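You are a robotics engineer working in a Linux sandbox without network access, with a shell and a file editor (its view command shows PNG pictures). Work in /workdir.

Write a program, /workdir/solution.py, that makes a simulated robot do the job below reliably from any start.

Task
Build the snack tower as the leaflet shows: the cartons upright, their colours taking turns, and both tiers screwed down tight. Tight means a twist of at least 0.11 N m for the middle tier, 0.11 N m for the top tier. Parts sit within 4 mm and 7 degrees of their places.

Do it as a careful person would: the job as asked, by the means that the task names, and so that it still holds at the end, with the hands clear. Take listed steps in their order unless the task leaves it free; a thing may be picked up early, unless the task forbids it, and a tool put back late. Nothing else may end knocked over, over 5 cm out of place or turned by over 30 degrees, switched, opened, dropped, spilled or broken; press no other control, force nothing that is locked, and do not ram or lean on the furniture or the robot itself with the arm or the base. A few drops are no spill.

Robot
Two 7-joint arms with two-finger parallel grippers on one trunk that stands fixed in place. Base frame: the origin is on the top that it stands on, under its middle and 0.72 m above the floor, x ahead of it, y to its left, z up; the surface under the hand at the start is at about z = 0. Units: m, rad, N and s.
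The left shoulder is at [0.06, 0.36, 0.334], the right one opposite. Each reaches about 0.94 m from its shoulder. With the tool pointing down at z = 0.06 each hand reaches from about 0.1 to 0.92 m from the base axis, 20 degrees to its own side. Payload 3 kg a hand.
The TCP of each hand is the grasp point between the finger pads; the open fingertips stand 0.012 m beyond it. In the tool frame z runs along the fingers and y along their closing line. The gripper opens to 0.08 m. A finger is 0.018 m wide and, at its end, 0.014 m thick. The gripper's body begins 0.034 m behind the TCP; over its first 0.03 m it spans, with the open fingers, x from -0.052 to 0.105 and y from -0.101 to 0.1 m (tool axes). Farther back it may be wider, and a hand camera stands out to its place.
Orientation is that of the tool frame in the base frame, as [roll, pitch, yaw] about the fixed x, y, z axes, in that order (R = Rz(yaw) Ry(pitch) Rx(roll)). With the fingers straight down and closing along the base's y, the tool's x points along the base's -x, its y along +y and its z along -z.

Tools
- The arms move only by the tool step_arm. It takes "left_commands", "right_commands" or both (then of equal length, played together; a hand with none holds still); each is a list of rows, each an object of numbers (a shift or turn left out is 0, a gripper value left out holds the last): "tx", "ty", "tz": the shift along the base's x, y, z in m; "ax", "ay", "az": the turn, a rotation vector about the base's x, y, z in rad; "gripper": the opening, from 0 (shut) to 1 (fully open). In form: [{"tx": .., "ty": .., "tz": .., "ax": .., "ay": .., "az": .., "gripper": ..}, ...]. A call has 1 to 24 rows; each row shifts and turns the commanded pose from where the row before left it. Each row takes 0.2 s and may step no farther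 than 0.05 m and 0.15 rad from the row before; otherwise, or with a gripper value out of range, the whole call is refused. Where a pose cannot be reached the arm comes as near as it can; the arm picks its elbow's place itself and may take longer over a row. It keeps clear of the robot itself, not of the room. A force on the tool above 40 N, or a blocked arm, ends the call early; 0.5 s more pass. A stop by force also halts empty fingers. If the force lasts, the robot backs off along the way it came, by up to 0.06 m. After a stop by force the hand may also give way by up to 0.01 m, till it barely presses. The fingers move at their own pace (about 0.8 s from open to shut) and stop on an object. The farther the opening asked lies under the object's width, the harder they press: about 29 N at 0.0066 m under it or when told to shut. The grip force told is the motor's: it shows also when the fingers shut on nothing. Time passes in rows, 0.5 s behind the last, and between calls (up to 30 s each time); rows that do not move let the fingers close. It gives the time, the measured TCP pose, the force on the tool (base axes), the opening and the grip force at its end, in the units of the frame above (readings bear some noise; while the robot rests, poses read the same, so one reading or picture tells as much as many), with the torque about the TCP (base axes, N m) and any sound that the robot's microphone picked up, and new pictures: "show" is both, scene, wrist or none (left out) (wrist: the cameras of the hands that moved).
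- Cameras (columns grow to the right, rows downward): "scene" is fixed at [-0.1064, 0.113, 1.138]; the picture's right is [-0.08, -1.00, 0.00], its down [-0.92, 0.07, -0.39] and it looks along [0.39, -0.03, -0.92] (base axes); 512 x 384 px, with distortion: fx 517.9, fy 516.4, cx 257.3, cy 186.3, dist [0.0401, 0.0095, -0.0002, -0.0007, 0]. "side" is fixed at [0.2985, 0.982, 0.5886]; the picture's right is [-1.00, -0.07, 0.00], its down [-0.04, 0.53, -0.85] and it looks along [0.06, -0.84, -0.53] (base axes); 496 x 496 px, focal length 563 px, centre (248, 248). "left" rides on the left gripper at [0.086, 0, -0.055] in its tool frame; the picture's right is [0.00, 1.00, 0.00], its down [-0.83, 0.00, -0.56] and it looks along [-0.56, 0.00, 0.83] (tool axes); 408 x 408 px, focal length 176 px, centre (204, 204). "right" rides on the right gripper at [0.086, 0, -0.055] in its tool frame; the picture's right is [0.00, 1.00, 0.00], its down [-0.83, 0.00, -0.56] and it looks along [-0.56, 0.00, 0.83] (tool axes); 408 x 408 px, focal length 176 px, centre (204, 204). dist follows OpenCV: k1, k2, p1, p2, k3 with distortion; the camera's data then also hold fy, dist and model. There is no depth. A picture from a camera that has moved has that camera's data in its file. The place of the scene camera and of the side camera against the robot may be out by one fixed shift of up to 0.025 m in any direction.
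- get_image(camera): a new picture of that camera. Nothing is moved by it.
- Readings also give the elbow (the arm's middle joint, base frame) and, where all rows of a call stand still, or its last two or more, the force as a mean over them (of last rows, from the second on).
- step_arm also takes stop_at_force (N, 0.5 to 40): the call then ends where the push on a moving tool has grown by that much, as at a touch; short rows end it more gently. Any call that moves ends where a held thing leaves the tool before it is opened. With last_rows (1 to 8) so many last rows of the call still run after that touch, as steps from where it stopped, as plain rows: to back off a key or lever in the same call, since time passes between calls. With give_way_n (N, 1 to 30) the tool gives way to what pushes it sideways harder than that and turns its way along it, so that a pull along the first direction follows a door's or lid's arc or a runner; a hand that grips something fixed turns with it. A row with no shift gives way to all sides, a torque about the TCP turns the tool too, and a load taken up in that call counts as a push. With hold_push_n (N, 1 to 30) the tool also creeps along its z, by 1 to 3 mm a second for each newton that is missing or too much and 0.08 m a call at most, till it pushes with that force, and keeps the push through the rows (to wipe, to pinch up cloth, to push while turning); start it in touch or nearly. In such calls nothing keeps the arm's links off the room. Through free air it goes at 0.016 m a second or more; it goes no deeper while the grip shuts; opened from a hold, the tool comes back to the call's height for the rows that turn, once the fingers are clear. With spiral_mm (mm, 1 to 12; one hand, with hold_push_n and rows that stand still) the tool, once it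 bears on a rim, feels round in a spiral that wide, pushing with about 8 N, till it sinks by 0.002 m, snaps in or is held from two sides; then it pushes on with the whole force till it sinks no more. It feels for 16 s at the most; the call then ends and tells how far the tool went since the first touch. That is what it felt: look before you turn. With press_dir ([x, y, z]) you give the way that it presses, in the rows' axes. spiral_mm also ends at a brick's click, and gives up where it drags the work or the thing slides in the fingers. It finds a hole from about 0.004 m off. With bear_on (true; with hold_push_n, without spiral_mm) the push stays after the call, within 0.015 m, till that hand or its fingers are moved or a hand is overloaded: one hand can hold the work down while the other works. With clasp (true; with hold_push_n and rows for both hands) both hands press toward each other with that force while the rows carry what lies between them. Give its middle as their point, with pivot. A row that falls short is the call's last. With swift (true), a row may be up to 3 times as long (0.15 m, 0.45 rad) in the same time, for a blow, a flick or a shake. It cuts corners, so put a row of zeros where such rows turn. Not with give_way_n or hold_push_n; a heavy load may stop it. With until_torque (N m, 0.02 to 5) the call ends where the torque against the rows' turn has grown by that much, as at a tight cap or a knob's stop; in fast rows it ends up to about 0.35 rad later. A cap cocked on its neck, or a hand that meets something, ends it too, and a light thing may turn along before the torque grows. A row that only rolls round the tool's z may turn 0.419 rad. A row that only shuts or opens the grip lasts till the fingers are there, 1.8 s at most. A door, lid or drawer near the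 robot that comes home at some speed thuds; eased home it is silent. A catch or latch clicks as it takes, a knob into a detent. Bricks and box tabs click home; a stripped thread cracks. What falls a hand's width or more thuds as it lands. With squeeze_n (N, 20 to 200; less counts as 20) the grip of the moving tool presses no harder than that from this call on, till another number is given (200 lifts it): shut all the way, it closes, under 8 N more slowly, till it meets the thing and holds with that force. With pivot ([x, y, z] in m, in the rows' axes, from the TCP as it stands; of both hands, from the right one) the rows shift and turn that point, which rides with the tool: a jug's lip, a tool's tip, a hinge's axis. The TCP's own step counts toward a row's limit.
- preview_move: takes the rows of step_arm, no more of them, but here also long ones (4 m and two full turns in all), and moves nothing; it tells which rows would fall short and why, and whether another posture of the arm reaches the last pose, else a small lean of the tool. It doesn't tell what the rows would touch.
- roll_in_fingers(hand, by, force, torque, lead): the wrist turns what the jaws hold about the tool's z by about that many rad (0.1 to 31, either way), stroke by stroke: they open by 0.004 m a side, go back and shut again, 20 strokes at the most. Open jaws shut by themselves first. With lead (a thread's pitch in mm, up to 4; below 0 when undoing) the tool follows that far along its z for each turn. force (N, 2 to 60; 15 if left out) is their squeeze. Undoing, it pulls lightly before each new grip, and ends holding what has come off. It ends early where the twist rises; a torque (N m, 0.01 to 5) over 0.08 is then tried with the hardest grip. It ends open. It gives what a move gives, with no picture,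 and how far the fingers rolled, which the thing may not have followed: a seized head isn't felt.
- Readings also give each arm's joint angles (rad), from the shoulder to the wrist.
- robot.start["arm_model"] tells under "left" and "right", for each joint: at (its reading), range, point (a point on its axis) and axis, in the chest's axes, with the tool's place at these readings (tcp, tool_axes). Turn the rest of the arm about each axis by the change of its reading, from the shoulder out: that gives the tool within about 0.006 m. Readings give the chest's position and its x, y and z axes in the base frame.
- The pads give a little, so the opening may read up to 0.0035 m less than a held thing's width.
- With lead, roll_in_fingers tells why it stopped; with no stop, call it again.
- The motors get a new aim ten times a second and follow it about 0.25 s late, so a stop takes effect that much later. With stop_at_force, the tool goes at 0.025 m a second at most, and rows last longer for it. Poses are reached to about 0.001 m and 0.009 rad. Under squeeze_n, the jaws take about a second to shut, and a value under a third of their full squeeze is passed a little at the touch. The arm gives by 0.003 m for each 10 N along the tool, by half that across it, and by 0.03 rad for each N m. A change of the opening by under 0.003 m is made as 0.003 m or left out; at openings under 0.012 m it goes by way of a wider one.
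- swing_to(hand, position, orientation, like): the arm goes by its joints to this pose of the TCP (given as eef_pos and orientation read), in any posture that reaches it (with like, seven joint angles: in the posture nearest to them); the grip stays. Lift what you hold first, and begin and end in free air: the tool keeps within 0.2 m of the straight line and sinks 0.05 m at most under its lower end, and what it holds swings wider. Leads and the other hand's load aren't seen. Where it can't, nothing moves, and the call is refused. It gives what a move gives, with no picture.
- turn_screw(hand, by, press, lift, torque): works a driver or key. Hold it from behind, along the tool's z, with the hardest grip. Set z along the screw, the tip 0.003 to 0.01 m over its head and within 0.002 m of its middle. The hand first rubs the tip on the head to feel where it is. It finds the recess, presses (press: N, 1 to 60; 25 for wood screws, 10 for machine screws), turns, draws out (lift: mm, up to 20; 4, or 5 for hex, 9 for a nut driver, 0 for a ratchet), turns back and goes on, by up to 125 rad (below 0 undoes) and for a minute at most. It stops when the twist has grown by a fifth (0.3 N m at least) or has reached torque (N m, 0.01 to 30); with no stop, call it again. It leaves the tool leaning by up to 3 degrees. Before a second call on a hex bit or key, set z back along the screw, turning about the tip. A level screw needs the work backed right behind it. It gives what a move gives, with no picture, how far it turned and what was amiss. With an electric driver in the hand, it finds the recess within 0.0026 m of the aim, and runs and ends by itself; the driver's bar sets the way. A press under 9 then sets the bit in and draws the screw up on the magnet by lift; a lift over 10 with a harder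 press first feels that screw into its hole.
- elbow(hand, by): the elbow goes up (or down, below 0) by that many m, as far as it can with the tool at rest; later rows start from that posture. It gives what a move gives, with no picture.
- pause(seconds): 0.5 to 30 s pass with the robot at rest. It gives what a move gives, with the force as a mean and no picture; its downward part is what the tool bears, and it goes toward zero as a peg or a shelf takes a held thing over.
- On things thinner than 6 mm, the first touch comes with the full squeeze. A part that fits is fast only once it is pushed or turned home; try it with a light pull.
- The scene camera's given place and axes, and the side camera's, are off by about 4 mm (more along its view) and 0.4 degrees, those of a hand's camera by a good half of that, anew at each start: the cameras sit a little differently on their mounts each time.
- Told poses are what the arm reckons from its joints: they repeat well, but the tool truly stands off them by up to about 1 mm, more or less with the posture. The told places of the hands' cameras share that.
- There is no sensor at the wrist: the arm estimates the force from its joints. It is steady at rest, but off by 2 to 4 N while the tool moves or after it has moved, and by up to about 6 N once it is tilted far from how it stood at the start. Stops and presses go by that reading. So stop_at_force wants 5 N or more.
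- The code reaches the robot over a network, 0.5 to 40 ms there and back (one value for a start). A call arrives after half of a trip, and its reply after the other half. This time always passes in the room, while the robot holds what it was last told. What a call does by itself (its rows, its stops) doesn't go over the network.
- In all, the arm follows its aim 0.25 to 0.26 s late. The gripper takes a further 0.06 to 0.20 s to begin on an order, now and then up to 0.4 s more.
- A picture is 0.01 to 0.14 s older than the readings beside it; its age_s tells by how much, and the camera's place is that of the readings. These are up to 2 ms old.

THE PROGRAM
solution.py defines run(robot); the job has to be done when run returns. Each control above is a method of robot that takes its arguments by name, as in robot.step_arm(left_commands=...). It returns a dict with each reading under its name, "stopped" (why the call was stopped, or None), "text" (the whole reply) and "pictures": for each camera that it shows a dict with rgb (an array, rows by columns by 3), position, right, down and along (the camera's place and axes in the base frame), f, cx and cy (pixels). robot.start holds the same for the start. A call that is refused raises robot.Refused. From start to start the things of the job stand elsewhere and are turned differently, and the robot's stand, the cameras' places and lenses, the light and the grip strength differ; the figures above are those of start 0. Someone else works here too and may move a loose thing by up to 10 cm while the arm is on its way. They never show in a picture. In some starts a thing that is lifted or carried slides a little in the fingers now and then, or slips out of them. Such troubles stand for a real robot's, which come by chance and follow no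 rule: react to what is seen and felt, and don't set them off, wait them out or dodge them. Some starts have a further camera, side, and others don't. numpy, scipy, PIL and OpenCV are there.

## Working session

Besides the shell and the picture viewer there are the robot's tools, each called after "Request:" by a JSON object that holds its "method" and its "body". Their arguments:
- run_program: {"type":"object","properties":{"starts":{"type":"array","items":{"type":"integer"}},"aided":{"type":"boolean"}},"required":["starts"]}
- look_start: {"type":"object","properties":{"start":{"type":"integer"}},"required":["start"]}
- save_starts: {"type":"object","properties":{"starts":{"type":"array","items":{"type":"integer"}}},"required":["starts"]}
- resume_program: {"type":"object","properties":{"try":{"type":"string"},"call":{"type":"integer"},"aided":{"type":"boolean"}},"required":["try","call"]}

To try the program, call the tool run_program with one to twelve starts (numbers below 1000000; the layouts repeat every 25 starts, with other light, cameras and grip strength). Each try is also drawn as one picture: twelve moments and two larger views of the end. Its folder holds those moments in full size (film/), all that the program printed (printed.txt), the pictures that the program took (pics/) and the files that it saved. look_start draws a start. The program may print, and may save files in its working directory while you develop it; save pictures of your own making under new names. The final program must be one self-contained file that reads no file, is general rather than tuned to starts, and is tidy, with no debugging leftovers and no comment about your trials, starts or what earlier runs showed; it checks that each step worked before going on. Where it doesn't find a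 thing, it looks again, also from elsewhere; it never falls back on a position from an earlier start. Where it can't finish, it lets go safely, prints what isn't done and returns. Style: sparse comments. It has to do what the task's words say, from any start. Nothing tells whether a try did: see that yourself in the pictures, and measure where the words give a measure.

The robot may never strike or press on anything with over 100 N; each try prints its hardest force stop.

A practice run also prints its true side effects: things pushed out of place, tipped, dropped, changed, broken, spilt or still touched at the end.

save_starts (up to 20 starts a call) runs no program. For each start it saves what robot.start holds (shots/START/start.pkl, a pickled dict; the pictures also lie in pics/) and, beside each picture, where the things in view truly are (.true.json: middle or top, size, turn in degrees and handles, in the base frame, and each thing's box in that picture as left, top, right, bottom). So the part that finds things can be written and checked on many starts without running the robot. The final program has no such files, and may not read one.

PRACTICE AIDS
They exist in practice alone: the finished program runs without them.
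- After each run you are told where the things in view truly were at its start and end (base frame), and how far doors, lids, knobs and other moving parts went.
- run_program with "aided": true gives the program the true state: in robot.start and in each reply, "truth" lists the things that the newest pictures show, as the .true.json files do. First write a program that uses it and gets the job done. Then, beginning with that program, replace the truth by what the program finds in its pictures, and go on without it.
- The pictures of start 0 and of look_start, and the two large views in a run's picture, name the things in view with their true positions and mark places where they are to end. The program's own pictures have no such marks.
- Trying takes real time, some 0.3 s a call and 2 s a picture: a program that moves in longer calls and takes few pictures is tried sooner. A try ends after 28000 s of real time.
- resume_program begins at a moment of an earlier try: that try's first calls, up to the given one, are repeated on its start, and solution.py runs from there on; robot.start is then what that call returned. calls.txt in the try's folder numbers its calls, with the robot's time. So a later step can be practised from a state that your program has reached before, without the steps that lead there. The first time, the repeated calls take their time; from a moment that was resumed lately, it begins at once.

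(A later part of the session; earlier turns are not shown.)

```bash
cd /workdir && ls && wc -l src/*.py && cat src/s9_job.py
```

```text
Q.pkl
ba.py
ba33.pkl
ba33b.pkl
build.py
dev.py
e_loll.py
ed.py
explib.py
hd.py
hd2.py
hd3.py
hd4.py
holds.pkl
holds0.pkl
holds1.pkl
hooks.py
lg.sh
lol.py
ma.sh
ma0.txt
mkexp.py
mock.py
mon.txt
o1
o1.old
o1.txt
o2
o2.old
o2.txt
pics
probeR.pkl
runs
shots
sm.sh
solution.py
src
src_022
src_028
src_ctx5
start0
t.py
t1.py
t2.py
t3.py
t4.py
t5.py
th.py
tk.py
tka.sh
tl.py
tp.py
tpa.sh
tprev.py
util.py
v
why.py
worlds
   234 src/s1_geom.py
   141 src/s2_models.py
   175 src/s3_vision.py
   369 src/s4_find.py
   114 src/s5_arm.py
   353 src/s6_plan.py
   457 src/s7_scene.py
   103 src/s8_robot.py
   514 src/s9_job.py
  2460 total


# ---------------------------------------------------------------- the job

# Places over the table (x, y, z, yaw and tilt in degrees) from which both hands take their first look.
SURVEY = {'left': [(0.36, 0.52, 0.25, -25, 15), (0.48, 0.45, 0.27, -100, 15), (0.46, 0.27, 0.27, -170, 8),
                   (0.38, 0.33, 0.25, -85, 25), (0.32, 0.17, 0.25, 0, 17), (0.45, 0.10, 0.27, 70, 17)],
          'right': [(0.33, -0.02, 0.25, 20, 15), (0.46, -0.10, 0.27, 95, 15), (0.45, -0.22, 0.27, 165, 5),
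                    (0.42, -0.28, 0.27, 90, 0), (0.39, -0.30, 0.25, 5, 17), (0.36, -0.31, 0.23, -60, 25)]}
# How freely things other than cartons turn about the tool's axes between the pads.
SWAY = {'hoop': (0.05, 0.08, 0.03), 'middle': (0.02, 0.1, 0.2), 'top': (0.02, 0.1, 0.2)}
# The hoop's way over the cartons, far side first: its middle's shift from the hand, its rise and its dip.
HOOKING = ((0.016, 0.03, 12), (0.016, 0, 12), (0.004, 0, 12), (0, 0, 5), (0, -0.006, 3))
THREAD_TURN, TWIST = 6 * np.pi, 0.3
SLIPPED = 'left the tool'
MOST_MOVES = 260
NAMES = {**{kind: f'{kind} carton' for kind in CARTONS}, **{kind: f'{kind} tier (screwed tight)' for kind in TIERS}}


class Job:
    def __init__(self, robot):
        self.arms, self.scene = Arms(robot), Scene()
        self.hand, self.aim = 'left', None
        self.held = self.hold = self.settled_hold = self.grasp = None
        self.misses, self.bumped = 0, False

    # Moving

    def carried(self, hand):
        load = moved(self.held.shape.solids, self.hold) if self.held and hand == self.hand else join()
        return join(hand_at(np.eye(4), self.arms.width(hand)), load)

    def route(self, hand, q):
        space = Space(hand, self.scene.obstacles(self.held), self.arms.q(OTHER[hand]))
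        if space.room(self.arms.q(hand)[None], self.carried(hand))[0] < 0.002:
            self.back_off(space)
        way = space.route(self.arms.q(hand), q, self.carried(hand))
        if way is None:
            raise Refusal('no free way')
        try:
            for via in way:
                self.arms.swing(hand, via)
        except Refusal:
            self.back_off(space)
            raise

    def back_off(self, space):
        """Moves a hand a little way up, to the side on which there is most room."""
        def room(T):
            return space.room(eased(hand, self.arms.q(hand), T)[None], self.carried(hand), 0.08)[0]

        hand, shifts = space.hand, 0.04 * UP + 0.03 * np.vstack([0 * UP, around(6)[:, :3, 0]])
        self.arms.step({hand: max(at(*shifts.T) @ self.arms.tool(hand), key=room)}, 0.01)

    def park(self, hand):
        q = self.arms.q(hand)
        if np.abs(q - PARKED)[:6].max() > 0.15:
            self.route(hand, np.r_[PARKED[:6], np.clip(q[6], -1.8, 0.3)])

    def travel(self, hand, q):
        self.park(OTHER[hand])
        self.hand = hand
        self.route(hand, q)

    def travel_to_any(self, options):
        for hand, q in itertools.islice(options, 4):
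            with contextlib.suppress(Refusal):
                self.travel(hand, q)
                break

    def descend(self, visit, T):
        """Goes down to a pose close to a visit's, slowly enough to stop at a touch."""
        arms, hand, above = self.arms, self.hand, self.arms.tool(self.hand)
        path = follow(hand, visit.q, T)
        q = eased(hand, visit.q, T) if path is None else path[-1]
        if follow(hand, arms.q(hand), T) is not None:
            if stopped := arms.step({hand: T}, 0.005, 0.05, stop_at_force=14):
                arms.step({hand: above}, 0.012)
                raise Setback(stopped)
        if np.abs(arms.q(hand) - q).max() > 0.25 or differ(arms.tool(hand), T, 0.003, 0.03):
            arms.swing(hand, q)

    def let_go(self, visit):
        self.arms.grip(self.hand, visit.opening)
        self.held = None
        self.arms.step({self.hand: self.arms.tool(self.hand) @ visit.back}, 0.012)
        self.arms.swing(self.hand, np.r_[visit.empty_hover[:6], visit.empty_hover[6] + self.arms.q(self.hand)[6] - visit.q[6]]
                        if visit.kind in TIERS else visit.empty_hover)

    # Looking

    def survey(self):
        shots = {hand: [] for hand in HANDS}
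        for places in zip(*SURVEY.values()):
            goals = [at(x, y, z) @ rz(yaw * DEG) @ ry(tilt * DEG) @ DOWN for x, y, z, yaw, tilt in places]
            self.arms.step(dict(zip(SURVEY, goals)), 0.08, 0.25, swift=True)
            for hand in HANDS:
                shots[hand].append(self.arms.picture(hand))
        views = {hand: [view for _, view in shots[hand]] for hand in HANDS}
        every = views['left'] + views['right']
        for hand in HANDS:
            self.calibrate(hand, camera_skew([picture for picture, _ in shots[hand]], self.arms.width(hand)), views[hand])
        self.scene.find_missing(every)
        small = [thing for thing in self.scene.things if thing.shape.radius < 0.15]
        for hand in HANDS * 2:
            self.calibrate(hand, inv(MOUNT) @ camera_twist(small, views[hand]) @ MOUNT @ self.arms.skew[hand], views[hand])
        for thing in small:
            if not thing.seated:
                self.scene.refine(thing)
        self.scene.things = [thing for thing in self.scene.things if thing.quality > 0.55 or thing not in small]
        self.scene.find_missing(every)
        with contextlib.suppress(Setback):
            self.park('right')
            self.search(every, 9)

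    def calibrate(self, hand, skew, views):
        self.arms.skew[hand] = skew
        for view in views:
            view.T = view.tool @ MOUNT @ skew

    def look(self, target=None, hand=None):
        """Takes a picture, checks the scene against it and measures the held thing and a target."""
        view = self.arms.picture(hand or self.hand)[1]
        if self.held:
            self.held.T = self.arms.tool(self.hand) @ self.hold
            if self.held.kind != 'lollipop':
                self.measure_hold(view)
                view.blockers = join(view.blockers, grown(self.held.solids, 0.002))
        if target:
            self.scene.refine(target, view)
        self.scene.check(view, self.held, target)
        return view

    def look_at(self, points, weights, views):
        hands = [self.hand] if self.held else [self.hand, OTHER[self.hand]]
        carried = {hand: self.carried(hand) for hand in hands}
        self.travel_to_any(outlooks(self.scene.obstacles(self.held), carried, points, weights, views))
        return self.look()

    def search(self, views, most):
        """Looks from ever other places, first where things were last, till none is missing."""
        scene = self.scene
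        table = np.stack(mesh(np.arange(0.12, 0.66, 0.06), scene.left_edge() - np.arange(0.03, TABLE_WIDTH, 0.06), [0.02]), 1)
        for _ in range(most):
            if not scene.missing():
                break
            lost = np.array([pos(raised(thing.T, 0.01)) for thing in scene.things if thing.doubted]).reshape(-1, 3)
            near = np.exp(-0.5 * (norm((table[:, None] - lost)[..., :2]) / 0.08) ** 2).sum(1)
            views = views + [self.look_at(np.vstack([table, lost]), np.r_[near + 0.01, np.full(len(lost), 5)], views)]
            if len(views) >= 3:
                scene.find_missing(views, self.held)
            if len(lost) and not scene.in_doubt():
                break
        scene.things = [thing for thing in scene.things if not thing.doubted or thing.seated or thing.kind not in STEP_OF]
        for thing in scene.things:
            thing.doubted = False

    def measure_hold(self, view):
        """Finds how the thing sits in the fingers: as it did, unless the picture clearly shows it slid."""
        def fit(shape, T, shift, spin):
            to_base = np.kron(np.eye(2), axes(view.tool))
            weight = to_base @ spread_of((shift, 0.0005, shift), np.minimum(spin, sway)) @ to_base.T
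            return fit_pose(shape, T, [view], others, (6, 4, 2.5, 1.5)[2 * (shift < 0.001):], T, weight) + (shape,)

        def merit(found):
            if thing.kind not in CARTONS:
                return found[1]
            slide = inv(view.tool) @ found[0] @ inv(self.settled_hold)
            return outline_share(shape, found[0], view, others) - 10 * norm(pos(slide)) - lean(slide) / 4 - (found[1] < 0.3)

        thing, others, before = self.held, self.scene.solids(self.held), view.tool @ self.settled_hold
        sway = SWAY.get(thing.kind, (0.01, 0.1, 0.015))
        shapes = [thing.shape]
        if thing.kind == 'hoop':
            shapes = [squashed(thing.shape, inv(self.settled_hold), share) for share in np.linspace(0.68, 1, 21)]
        T, quality, shape = max((fit(shape, before, 0.0007, 0.02) for shape in shapes), key=lambda found: found[1])
        guesses = [T, view.tool @ self.hold]
        if quality < (0.7 if thing.kind in CARTONS else 0.55):
            x, z, pitch = mesh([-0.006, 0, 0.006], [-0.006, 0, 0.006, 0.012], np.arange(-36, 37, 9) * DEG)
            guesses += list(view.tool @ at(x, 0, z) @ ry(pitch) @ self.settled_hold)
        slid = max((fit(shape, guess, 0.003, 0.2) for guess in guesses), key=merit)
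        if slid[1] > 0.38 and merit(slid) > merit((T, quality)) + 0.09:
            T, quality = slid[:2]
            self.settled_hold = inv(view.tool) @ T
        thing.T, thing.quality = T if quality > 0.25 else before, quality
        self.hold = inv(view.tool) @ thing.T
        if thing.kind == 'hoop' and quality < 0.35:
            self.lose_held()
            raise Setback('the hoop is not in the hand')

    def lose_held(self):
        thing, self.held = self.held, None
        thing.T = placed(thing.T, pos(self.arms.tool(self.hand) @ self.hold) * (1, 1, 0) + 0.02 * UP)
        thing.doubted, thing.views, thing.right_way_up = True, [], 0.0

    # Handling

    def approach(self, thing, visit):
        """Brings the open fingers round a thing, looking twice on the way; gives the pose aimed at."""
        planned, self.aim = thing.T, (visit.hand, visit.tool)

        def aim():
            self.look(thing)
            if self.scene.in_doubt() or differ(thing.T, planned, 0.005, 0.12):
                raise Setback('things are not where they were')
            spin = rz(offset(thing.T, planned)[5] * (thing.kind in CARTONS or thing.kind == 'lollipop'))
            T = at(*pos(thing.T)) @ spin @ at(*-pos(planned)) @ visit.tool
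            if clearance(hand_at(T[None], [visit.opening]), self.scene.obstacles(thing))[0] < 0:
                raise Setback('no room for the fingers')
            return T

        self.travel(visit.hand, visit.empty_hover)
        self.arms.grip(self.hand, visit.opening)
        self.descend(visit, aim() @ visit.back)
        T = aim()
        for _ in range(2):
            if self.arms.feel(self.hand, T @ visit.back, T) < 0.003:
                return T
        self.let_go(visit)
        thing.doubted = True
        raise Setback('the fingers met something')

    def close_on(self, thing, visit):
        gap = HOOP_GAP * (thing.kind == 'hoop')
        self.arms.grip(self.hand, gap, squeeze=200 if gap else 20)
        width = max(visit.grasp['width'], gap)
        if not max(width - 0.005, 0.001) < self.arms.width(self.hand) < width + 0.003 + visit.grasp['spare']:
            thing.doubted, thing.seated = True, False
            self.let_go(visit)
            raise Setback('the grasp missed')

    def pick(self, move):
        thing, visit, grasp = move.thing, move.start, move.start.grasp.copy()
        grasp['T'], thing.seated = inv(thing.T) @ visit.tool, False
        T = self.approach(thing, visit)
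        self.close_on(thing, visit)
        tool = self.arms.tool(self.hand)
        self.held, self.grasp, self.misses = thing, grasp, 0
        self.hold = self.settled_hold = at(*pos(inv(tool) @ T) * (1, 0, 1)) @ inv(grasp['T'])
        if thing.kind == 'hoop':
            tool = dipped(raised(tool, 0.001), tool, thing.T, -CANT)
            self.arms.step({self.hand: tool}, 0.01, 0.03)
        if stopped := self.arms.step({self.hand: raised(tool, visit.lift)}, 0.01):
            raise Setback(stopped)
        self.arms.swing(self.hand, visit.laden_hover)
        self.look()

    def plan_put(self, seat=True):
        grasps = np.array([self.grasp, self.grasp])
        grasps['T'][0], grasps['cost'] = inv(self.hold), (0, 1)
        source = InHand(self.hand, grasps[:2 - differ(self.hold @ self.grasp['T'], np.eye(4), 0.003, 0.1)])
        return seat and self.scene.to_seat(self.held, source, 7) or self.scene.aside(self.held, source)

    def put(self, move):
        thing, visit, step = move.thing, move.end, STEP_OF[move.thing.kind]
        carrier = self.scene.carrier(thing.kind) if move.purpose == 'seat' else None
        planned, self.aim = carrier and carrier.T, (visit.hand, visit.tool)
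        trial = rz(2.4 * self.misses)[:3, 0] * 0.0005 * max(self.misses - 1, 0)

        def aim():
            self.look(carrier)
            goal = carrier.T @ inv(planned) @ visit.T if carrier else visit.T
            if thing.kind not in CARTONS:
                goal = goal @ rz(heading(inv(goal) @ visit.tool @ self.hold))
            if self.scene.in_doubt() or differ(goal @ inv(self.hold), visit.tool, 0.007, 0.17):
                raise Setback('things are not where they were')
            return at(*trial) @ raised(goal, 0.0007) @ inv(self.hold)

        self.travel(self.hand, visit.laden_hover)
        self.descend(visit, raised(aim(), visit.lift))
        entry = (step.entry - step.release if carrier else 0) + 0.005
        T = aim()
        if carrier and thing.kind == 'hoop':
            self.hook(T @ self.hold)
        elif not self.arms.step({self.hand: raised(T, entry)}, 0.006):
            self.arms.feel(self.hand, raised(T, entry), T)
        self.look()
        short = max((thing.T - visit.T)[2, 3], (self.arms.tool(self.hand) - T)[2, 3] * (thing.kind != 'hoop'))
        if short > 0.0045 or lean(inv(visit.T) @ thing.T) > 0.17:
            self.misses += 1
            if carrier or self.misses < 10:
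                self.arms.step({self.hand: raised(T, visit.lift)}, 0.01)
                raise Setback('it did not go in')
        if carrier and thing.kind in TIERS:
            self.held, thing.seated = None, True
            return self.screw(thing, visit)
        thing.T = raised(placed(thing.T, pos(T @ self.hold)), visit.T[2, 3] - (T @ self.hold)[2, 3] - (step.release if carrier else 0))
        thing.views, thing.times_set_aside = [], thing.times_set_aside + (not carrier)
        thing.T = level(thing.T) if carrier else thing.T
        self.let_go(visit)
        return self.confirm_seat(thing, self.hand) if carrier else self.look(thing)

    def watch(self, visit, hole):
        """Holds a lollipop well above a hole and measures with the other hand's camera how it hangs there."""
        arms, hand, watcher = self.arms, self.hand, OTHER[self.hand]
        high = eased(hand, visit.q, raised(visit.tool, hole[2] + STICK + 0.074 - visit.T[2, 3]))
        shown = raised(tool_at(hand, high), -0.012)
        arm = arm_solids(hand, np.array([visit.q, high, visit.laden_hover]), hand_at(np.eye(4), visit.opening))
        marks = np.vstack([hole + 0.002 * UP, apply(shown @ self.hold, np.outer([-STICK, -0.035, -HEAD], UP))])
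        self.travel(hand, visit.laden_hover)
        arms.grip(watcher, 0.08)
        views, backgrounds, lowered = [], [], False
        for post in watch_postures(watcher, self.scene.obstacles(self.held), arm, marks):
            try:
                self.route(watcher, post)
            except Refusal:
                continue
            for first in (True, False):
                arms.call('pause', seconds=0.5)
                (views if lowered else backgrounds).append(self.look(hand=watcher))
                if self.scene.in_doubt():
                    raise Setback('things are not where they were')
                if lowered:
                    if not centre_on_hole(views[-1], hole):
                        self.scene.carrier('lollipop').doubted = True
                        raise Setback('the hole is not to be seen')
                    views[-1].T = shown @ inv(arms.tool(hand)) @ views[-1].T
                if first:
                    arms.swing(hand, visit.laden_hover if lowered else high)
                    if lowered := not lowered:
                        arms.step({hand: shown}, 0.006)
        if len(views) < 2:
            raise Refusal('no places to watch from')
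        found = fit_held_lollipop(shown @ self.hold, views, backgrounds)
        if found.quality < 0.8:
            raise Setback('the stick is not to be seen')
        self.hold = inv(shown) @ found.T

    def plant(self, move):
        arms, hand = self.arms, self.hand
        lollipop, visit, depth = move.thing, move.end, HOLE_DEPTH - STEP_OF['lollipop'].release
        self.aim, self.misses = (hand, visit.tool), self.misses + 1
        self.watch(visit, pos(raised(visit.T, depth - STICK)))
        T = visit.T @ rz(heading(inv(visit.T) @ visit.tool @ self.hold)) @ inv(self.hold)
        if differ(T, visit.tool, 0.007, 0.2):
            raise Setback('it hangs otherwise than thought')
        self.descend(visit, raised(T, visit.lift))
        for height in (0.008, 0.005, 0.003):
            arms.step({hand: raised(T, depth + height)}, 0.005, 0.05)
        if arms.feel(hand, raised(T, depth), T) > 0.005:
            arms.step({hand: raised(T, visit.lift)}, 0.008)
            raise Setback('the stick did not go in')
        lollipop.T, lollipop.views = raised(T @ self.hold, depth - HOLE_DEPTH), []
        self.let_go(visit)
        self.confirm_seat(lollipop, OTHER[hand])

    def confirm_seat(self, thing, hand):
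        """Looks at a thing that was let go over its seat; the hoop, and what isn't seen there, is sought afresh."""
        if thing.kind != 'hoop':
            view = self.look(thing, hand)
            if thing.kind in CARTONS and thing.quality < 0.68 and not thing.doubted:
                self.scene.refine(thing, self.look_at(pos(raised(thing.T, 0.025))[None], np.ones(1), [view]))
            if not thing.doubted:
                self.scene.try_seat(thing)
        if not thing.seated:
            thing.doubted, thing.views = True, []

    def hook(self, goal):
        far = unit(pos(goal - goal @ inv(self.hold)) * (1, 1, 0))
        for shift, rise, dip in HOOKING:
            T = at(*shift * far + rise * UP) @ dipped(goal, goal @ inv(self.hold), goal, dip * DEG) @ inv(self.hold)
            stopped = self.arms.step({self.hand: T}, 0.005, 0.05, stop_at_force=8)
            if stopped and SLIPPED not in stopped:
                break

    def screw(self, tier, visit):
        """Turns a gripped tier down in strokes till it resists with the full twist."""
        arms, hand, sense = self.arms, self.hand, SENSE[self.hand][6]
        first, last = np.sort(np.array([LOWEST[6], HIGHEST[6]]) * sense) + (0.3, -0.3)
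        down, holds = pos(self.scene.carrier(tier.kind).T @ STEP_OF[tier.kind].seats[0] @ visit.grasp['T']), 0
        for _ in range(14):
            if last - arms.q(hand)[6] * sense < 0.5:
                tool, back = arms.tool(hand), (arms.q(hand)[6] * sense - first) // (np.pi / 6) * np.pi / 6
                arms.grip(hand, visit.grasp['width'] + 0.014)
                arms.play(hand, [{'az': back / 13}] * 13)
                arms.step({hand: at(*down[:2], tool[2, 3]) @ rz(heading(tool @ DOWN) + back) @ DOWN}, 0.01)
                self.close_on(tier, visit)
            before, brisk = arms.q(hand)[6] * sense, tier.turned < THREAD_TURN - 2.5
            arc = min(last - before, THREAD_TURN - 2 - tier.turned if brisk else 2.4)
            count = int(arc / (0.4 if brisk else 0.11)) + 1
            stopped = arms.play(hand, [{'az': -arc / count}] * count, hold_push_n=4, until_torque=TWIST)
            tier.turned += arms.q(hand)[6] * sense - before
            holds = holds + 1 if 'torque' in str(stopped) else 0
            if holds == 2:
                tier.tight = tier.turned > THREAD_TURN - 4 or arms.tool(hand)[2, 3] < down[2] + 0.0015
                if tier.tight:
                    break
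                # Resistance before the thread's end: ease the tier back so that it rights itself.
                arms.play(hand, [{'az': 0.1}] * 3)
                holds = 0
        self.let_go(visit)
        self.scene.settle_tier(tier, arms.picture(hand)[1])

    def tighten(self, move):
        self.approach(move.thing, move.start)
        self.close_on(move.thing, move.start)
        self.screw(move.thing, move.start)

    def push(self, move):
        T = self.approach(move.thing, move.start)
        way = pos(move.end.T - move.start.T)
        left = self.arms.feel(self.hand, T, at(*way + 0.004 * unit(way)) @ T, 10)
        move.thing.T, move.thing.doubted = at(*way - left * unit(way)) @ move.thing.T, True
        self.arms.step({self.hand: at(*-0.004 * unit(way)) @ self.arms.tool(self.hand)}, 0.01)
        self.let_go(move.end if left < norm(way) / 2 else move.start)

    def turn(self, move):
        self.approach(move.thing, move.start)
        self.arms.grip(self.hand, 0)
        move.thing.doubted, move.thing.views = True, []
        self.let_go(move.start)

    def roll(self, move):
        T, way = self.approach(move.thing, move.start), pos(move.end.T - move.start.T)
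        self.arms.feel(self.hand, T, raised(T, -0.006))
        self.arms.play(self.hand, [{'tz': -0.0015}] + [row(way / 12)] * 12, stop_at_force=20)
        move.thing.T, move.thing.doubted = at(*way / 2) @ move.thing.T, True
        self.arms.step({self.hand: raised(self.arms.tool(self.hand), 0.006)}, 0.003)
        self.let_go(move.end)

    def rake(self, move):
        arms, hand, visit = self.arms, move.end.hand, move.end
        self.pick(move)
        self.travel(hand, visit.laden_hover)
        self.look()
        if self.scene.in_doubt():
            raise Setback('things are not where they were')
        T, stroke = visit.T @ inv(self.hold), at(*move.stroke)
        self.descend(visit, raised(T, visit.lift))
        arms.feel(hand, raised(T, visit.lift), T)
        arms.feel(hand, T, stroke @ T)
        arms.step({hand: raised(arms.tool(hand), visit.lift)}, 0.01)
        for thing in self.scene.loose():
            thing.doubted = thing is not self.held and norm(pos(thing.T - visit.T)) < 0.15

    def set_down(self):
        """Lowers the held thing, however it hangs, till it touches, if possible at a free spot, and lets go."""
        arms, hand = self.arms, self.hand
        options = [(min(cost, 9) + awkwardness(q), q) for spot, cost in zip(*self.scene.free_spots(self.held))
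                   for T in at(*spot + 0.2 * UP) @ around(8) @ DOWN @ at(*-pos(self.hold)[:2]) for q in postures(hand, T)[:1]]
        self.travel_to_any((hand, q) for _, q in sorted(options, key=lambda option: option[0]))
        tool = arms.tool(hand)
        arms.feel(hand, tool, raised(tool, 0.025 - tool[2, 3]))
        arms.grip(hand, arms.width(hand) + 0.015)
        self.lose_held()
        arms.step({hand: tool}, 0.02)

    def advance(self):
        """Does the next piece of work; tells whether there was any that could be done."""
        scene = self.scene
        if scene.in_doubt() or self.bumped:
            self.bumped = False
            self.search([], 9)
            return True
        if self.held:
            move = self.plan_put(seat=self.misses < 7)
            if not move:
                self.set_down()
            elif (move.purpose, move.thing.kind) == ('seat', 'lollipop'):
                self.plant(move)
            else:
                self.put(move)
            return True
        if not (scene.due() and scene.of('base')):
            self.search([], 14)
        move = scene.due() and scene.of('base') and scene.next_move()
        if move:
            (self.pick if move.purpose in ('seat', 'aside') else getattr(self, move.purpose))(move)
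            # Should the same have to be done again, it is better done otherwise.
            scene.mishaps += [self.aim] * (move.purpose != 'seat')
        return bool(move)

    def build(self):
        scene, stalls = self.scene, 0
        self.survey()
        for _ in range(MOST_MOVES):
            if stalls > 3 or not (scene.step() or scene.in_doubt()):
                break
            try:
                if not self.advance():
                    stalls += 1
                    scene.start_afresh()
            except Setback as setback:
                self.recover(setback)

    def recover(self, setback):
        scene, slipped = self.scene, SLIPPED in str(setback)
        self.bumped = str(setback).startswith('stopped') and not slipped
        if self.aim:
            scene.mishaps += [self.aim] * (3 if self.bumped or isinstance(setback, Refusal) else 1)
        if self.held and (slipped or self.arms.width(self.hand) < 0.5 * self.grasp['width']):
            self.lose_held()
        if self.bumped:
            for thing in scene.loose():
                thing.doubted = thing is not self.held and norm(pos(thing.T - self.arms.tool(self.hand))[:2]) < 0.22

    def finish(self):
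        with contextlib.suppress(Setback):
            if self.held:
                self.set_down()
        for hand in (self.hand, OTHER[self.hand]):
            with contextlib.suppress(Setback):
                self.park(hand)
        left = [f'{self.scene.undone(kind)} x {NAMES.get(kind, kind)}' for kind in STEP_OF if self.scene.undone(kind)]
        print('Not done: ' + ', '.join(left) if left else 'The snack tower is built.')


def run(robot):
    job = Job(robot)
    try:
        job.build()
    except Exception as error:
        print(f'The work had to stop: {error!r}')
    job.finish()
```

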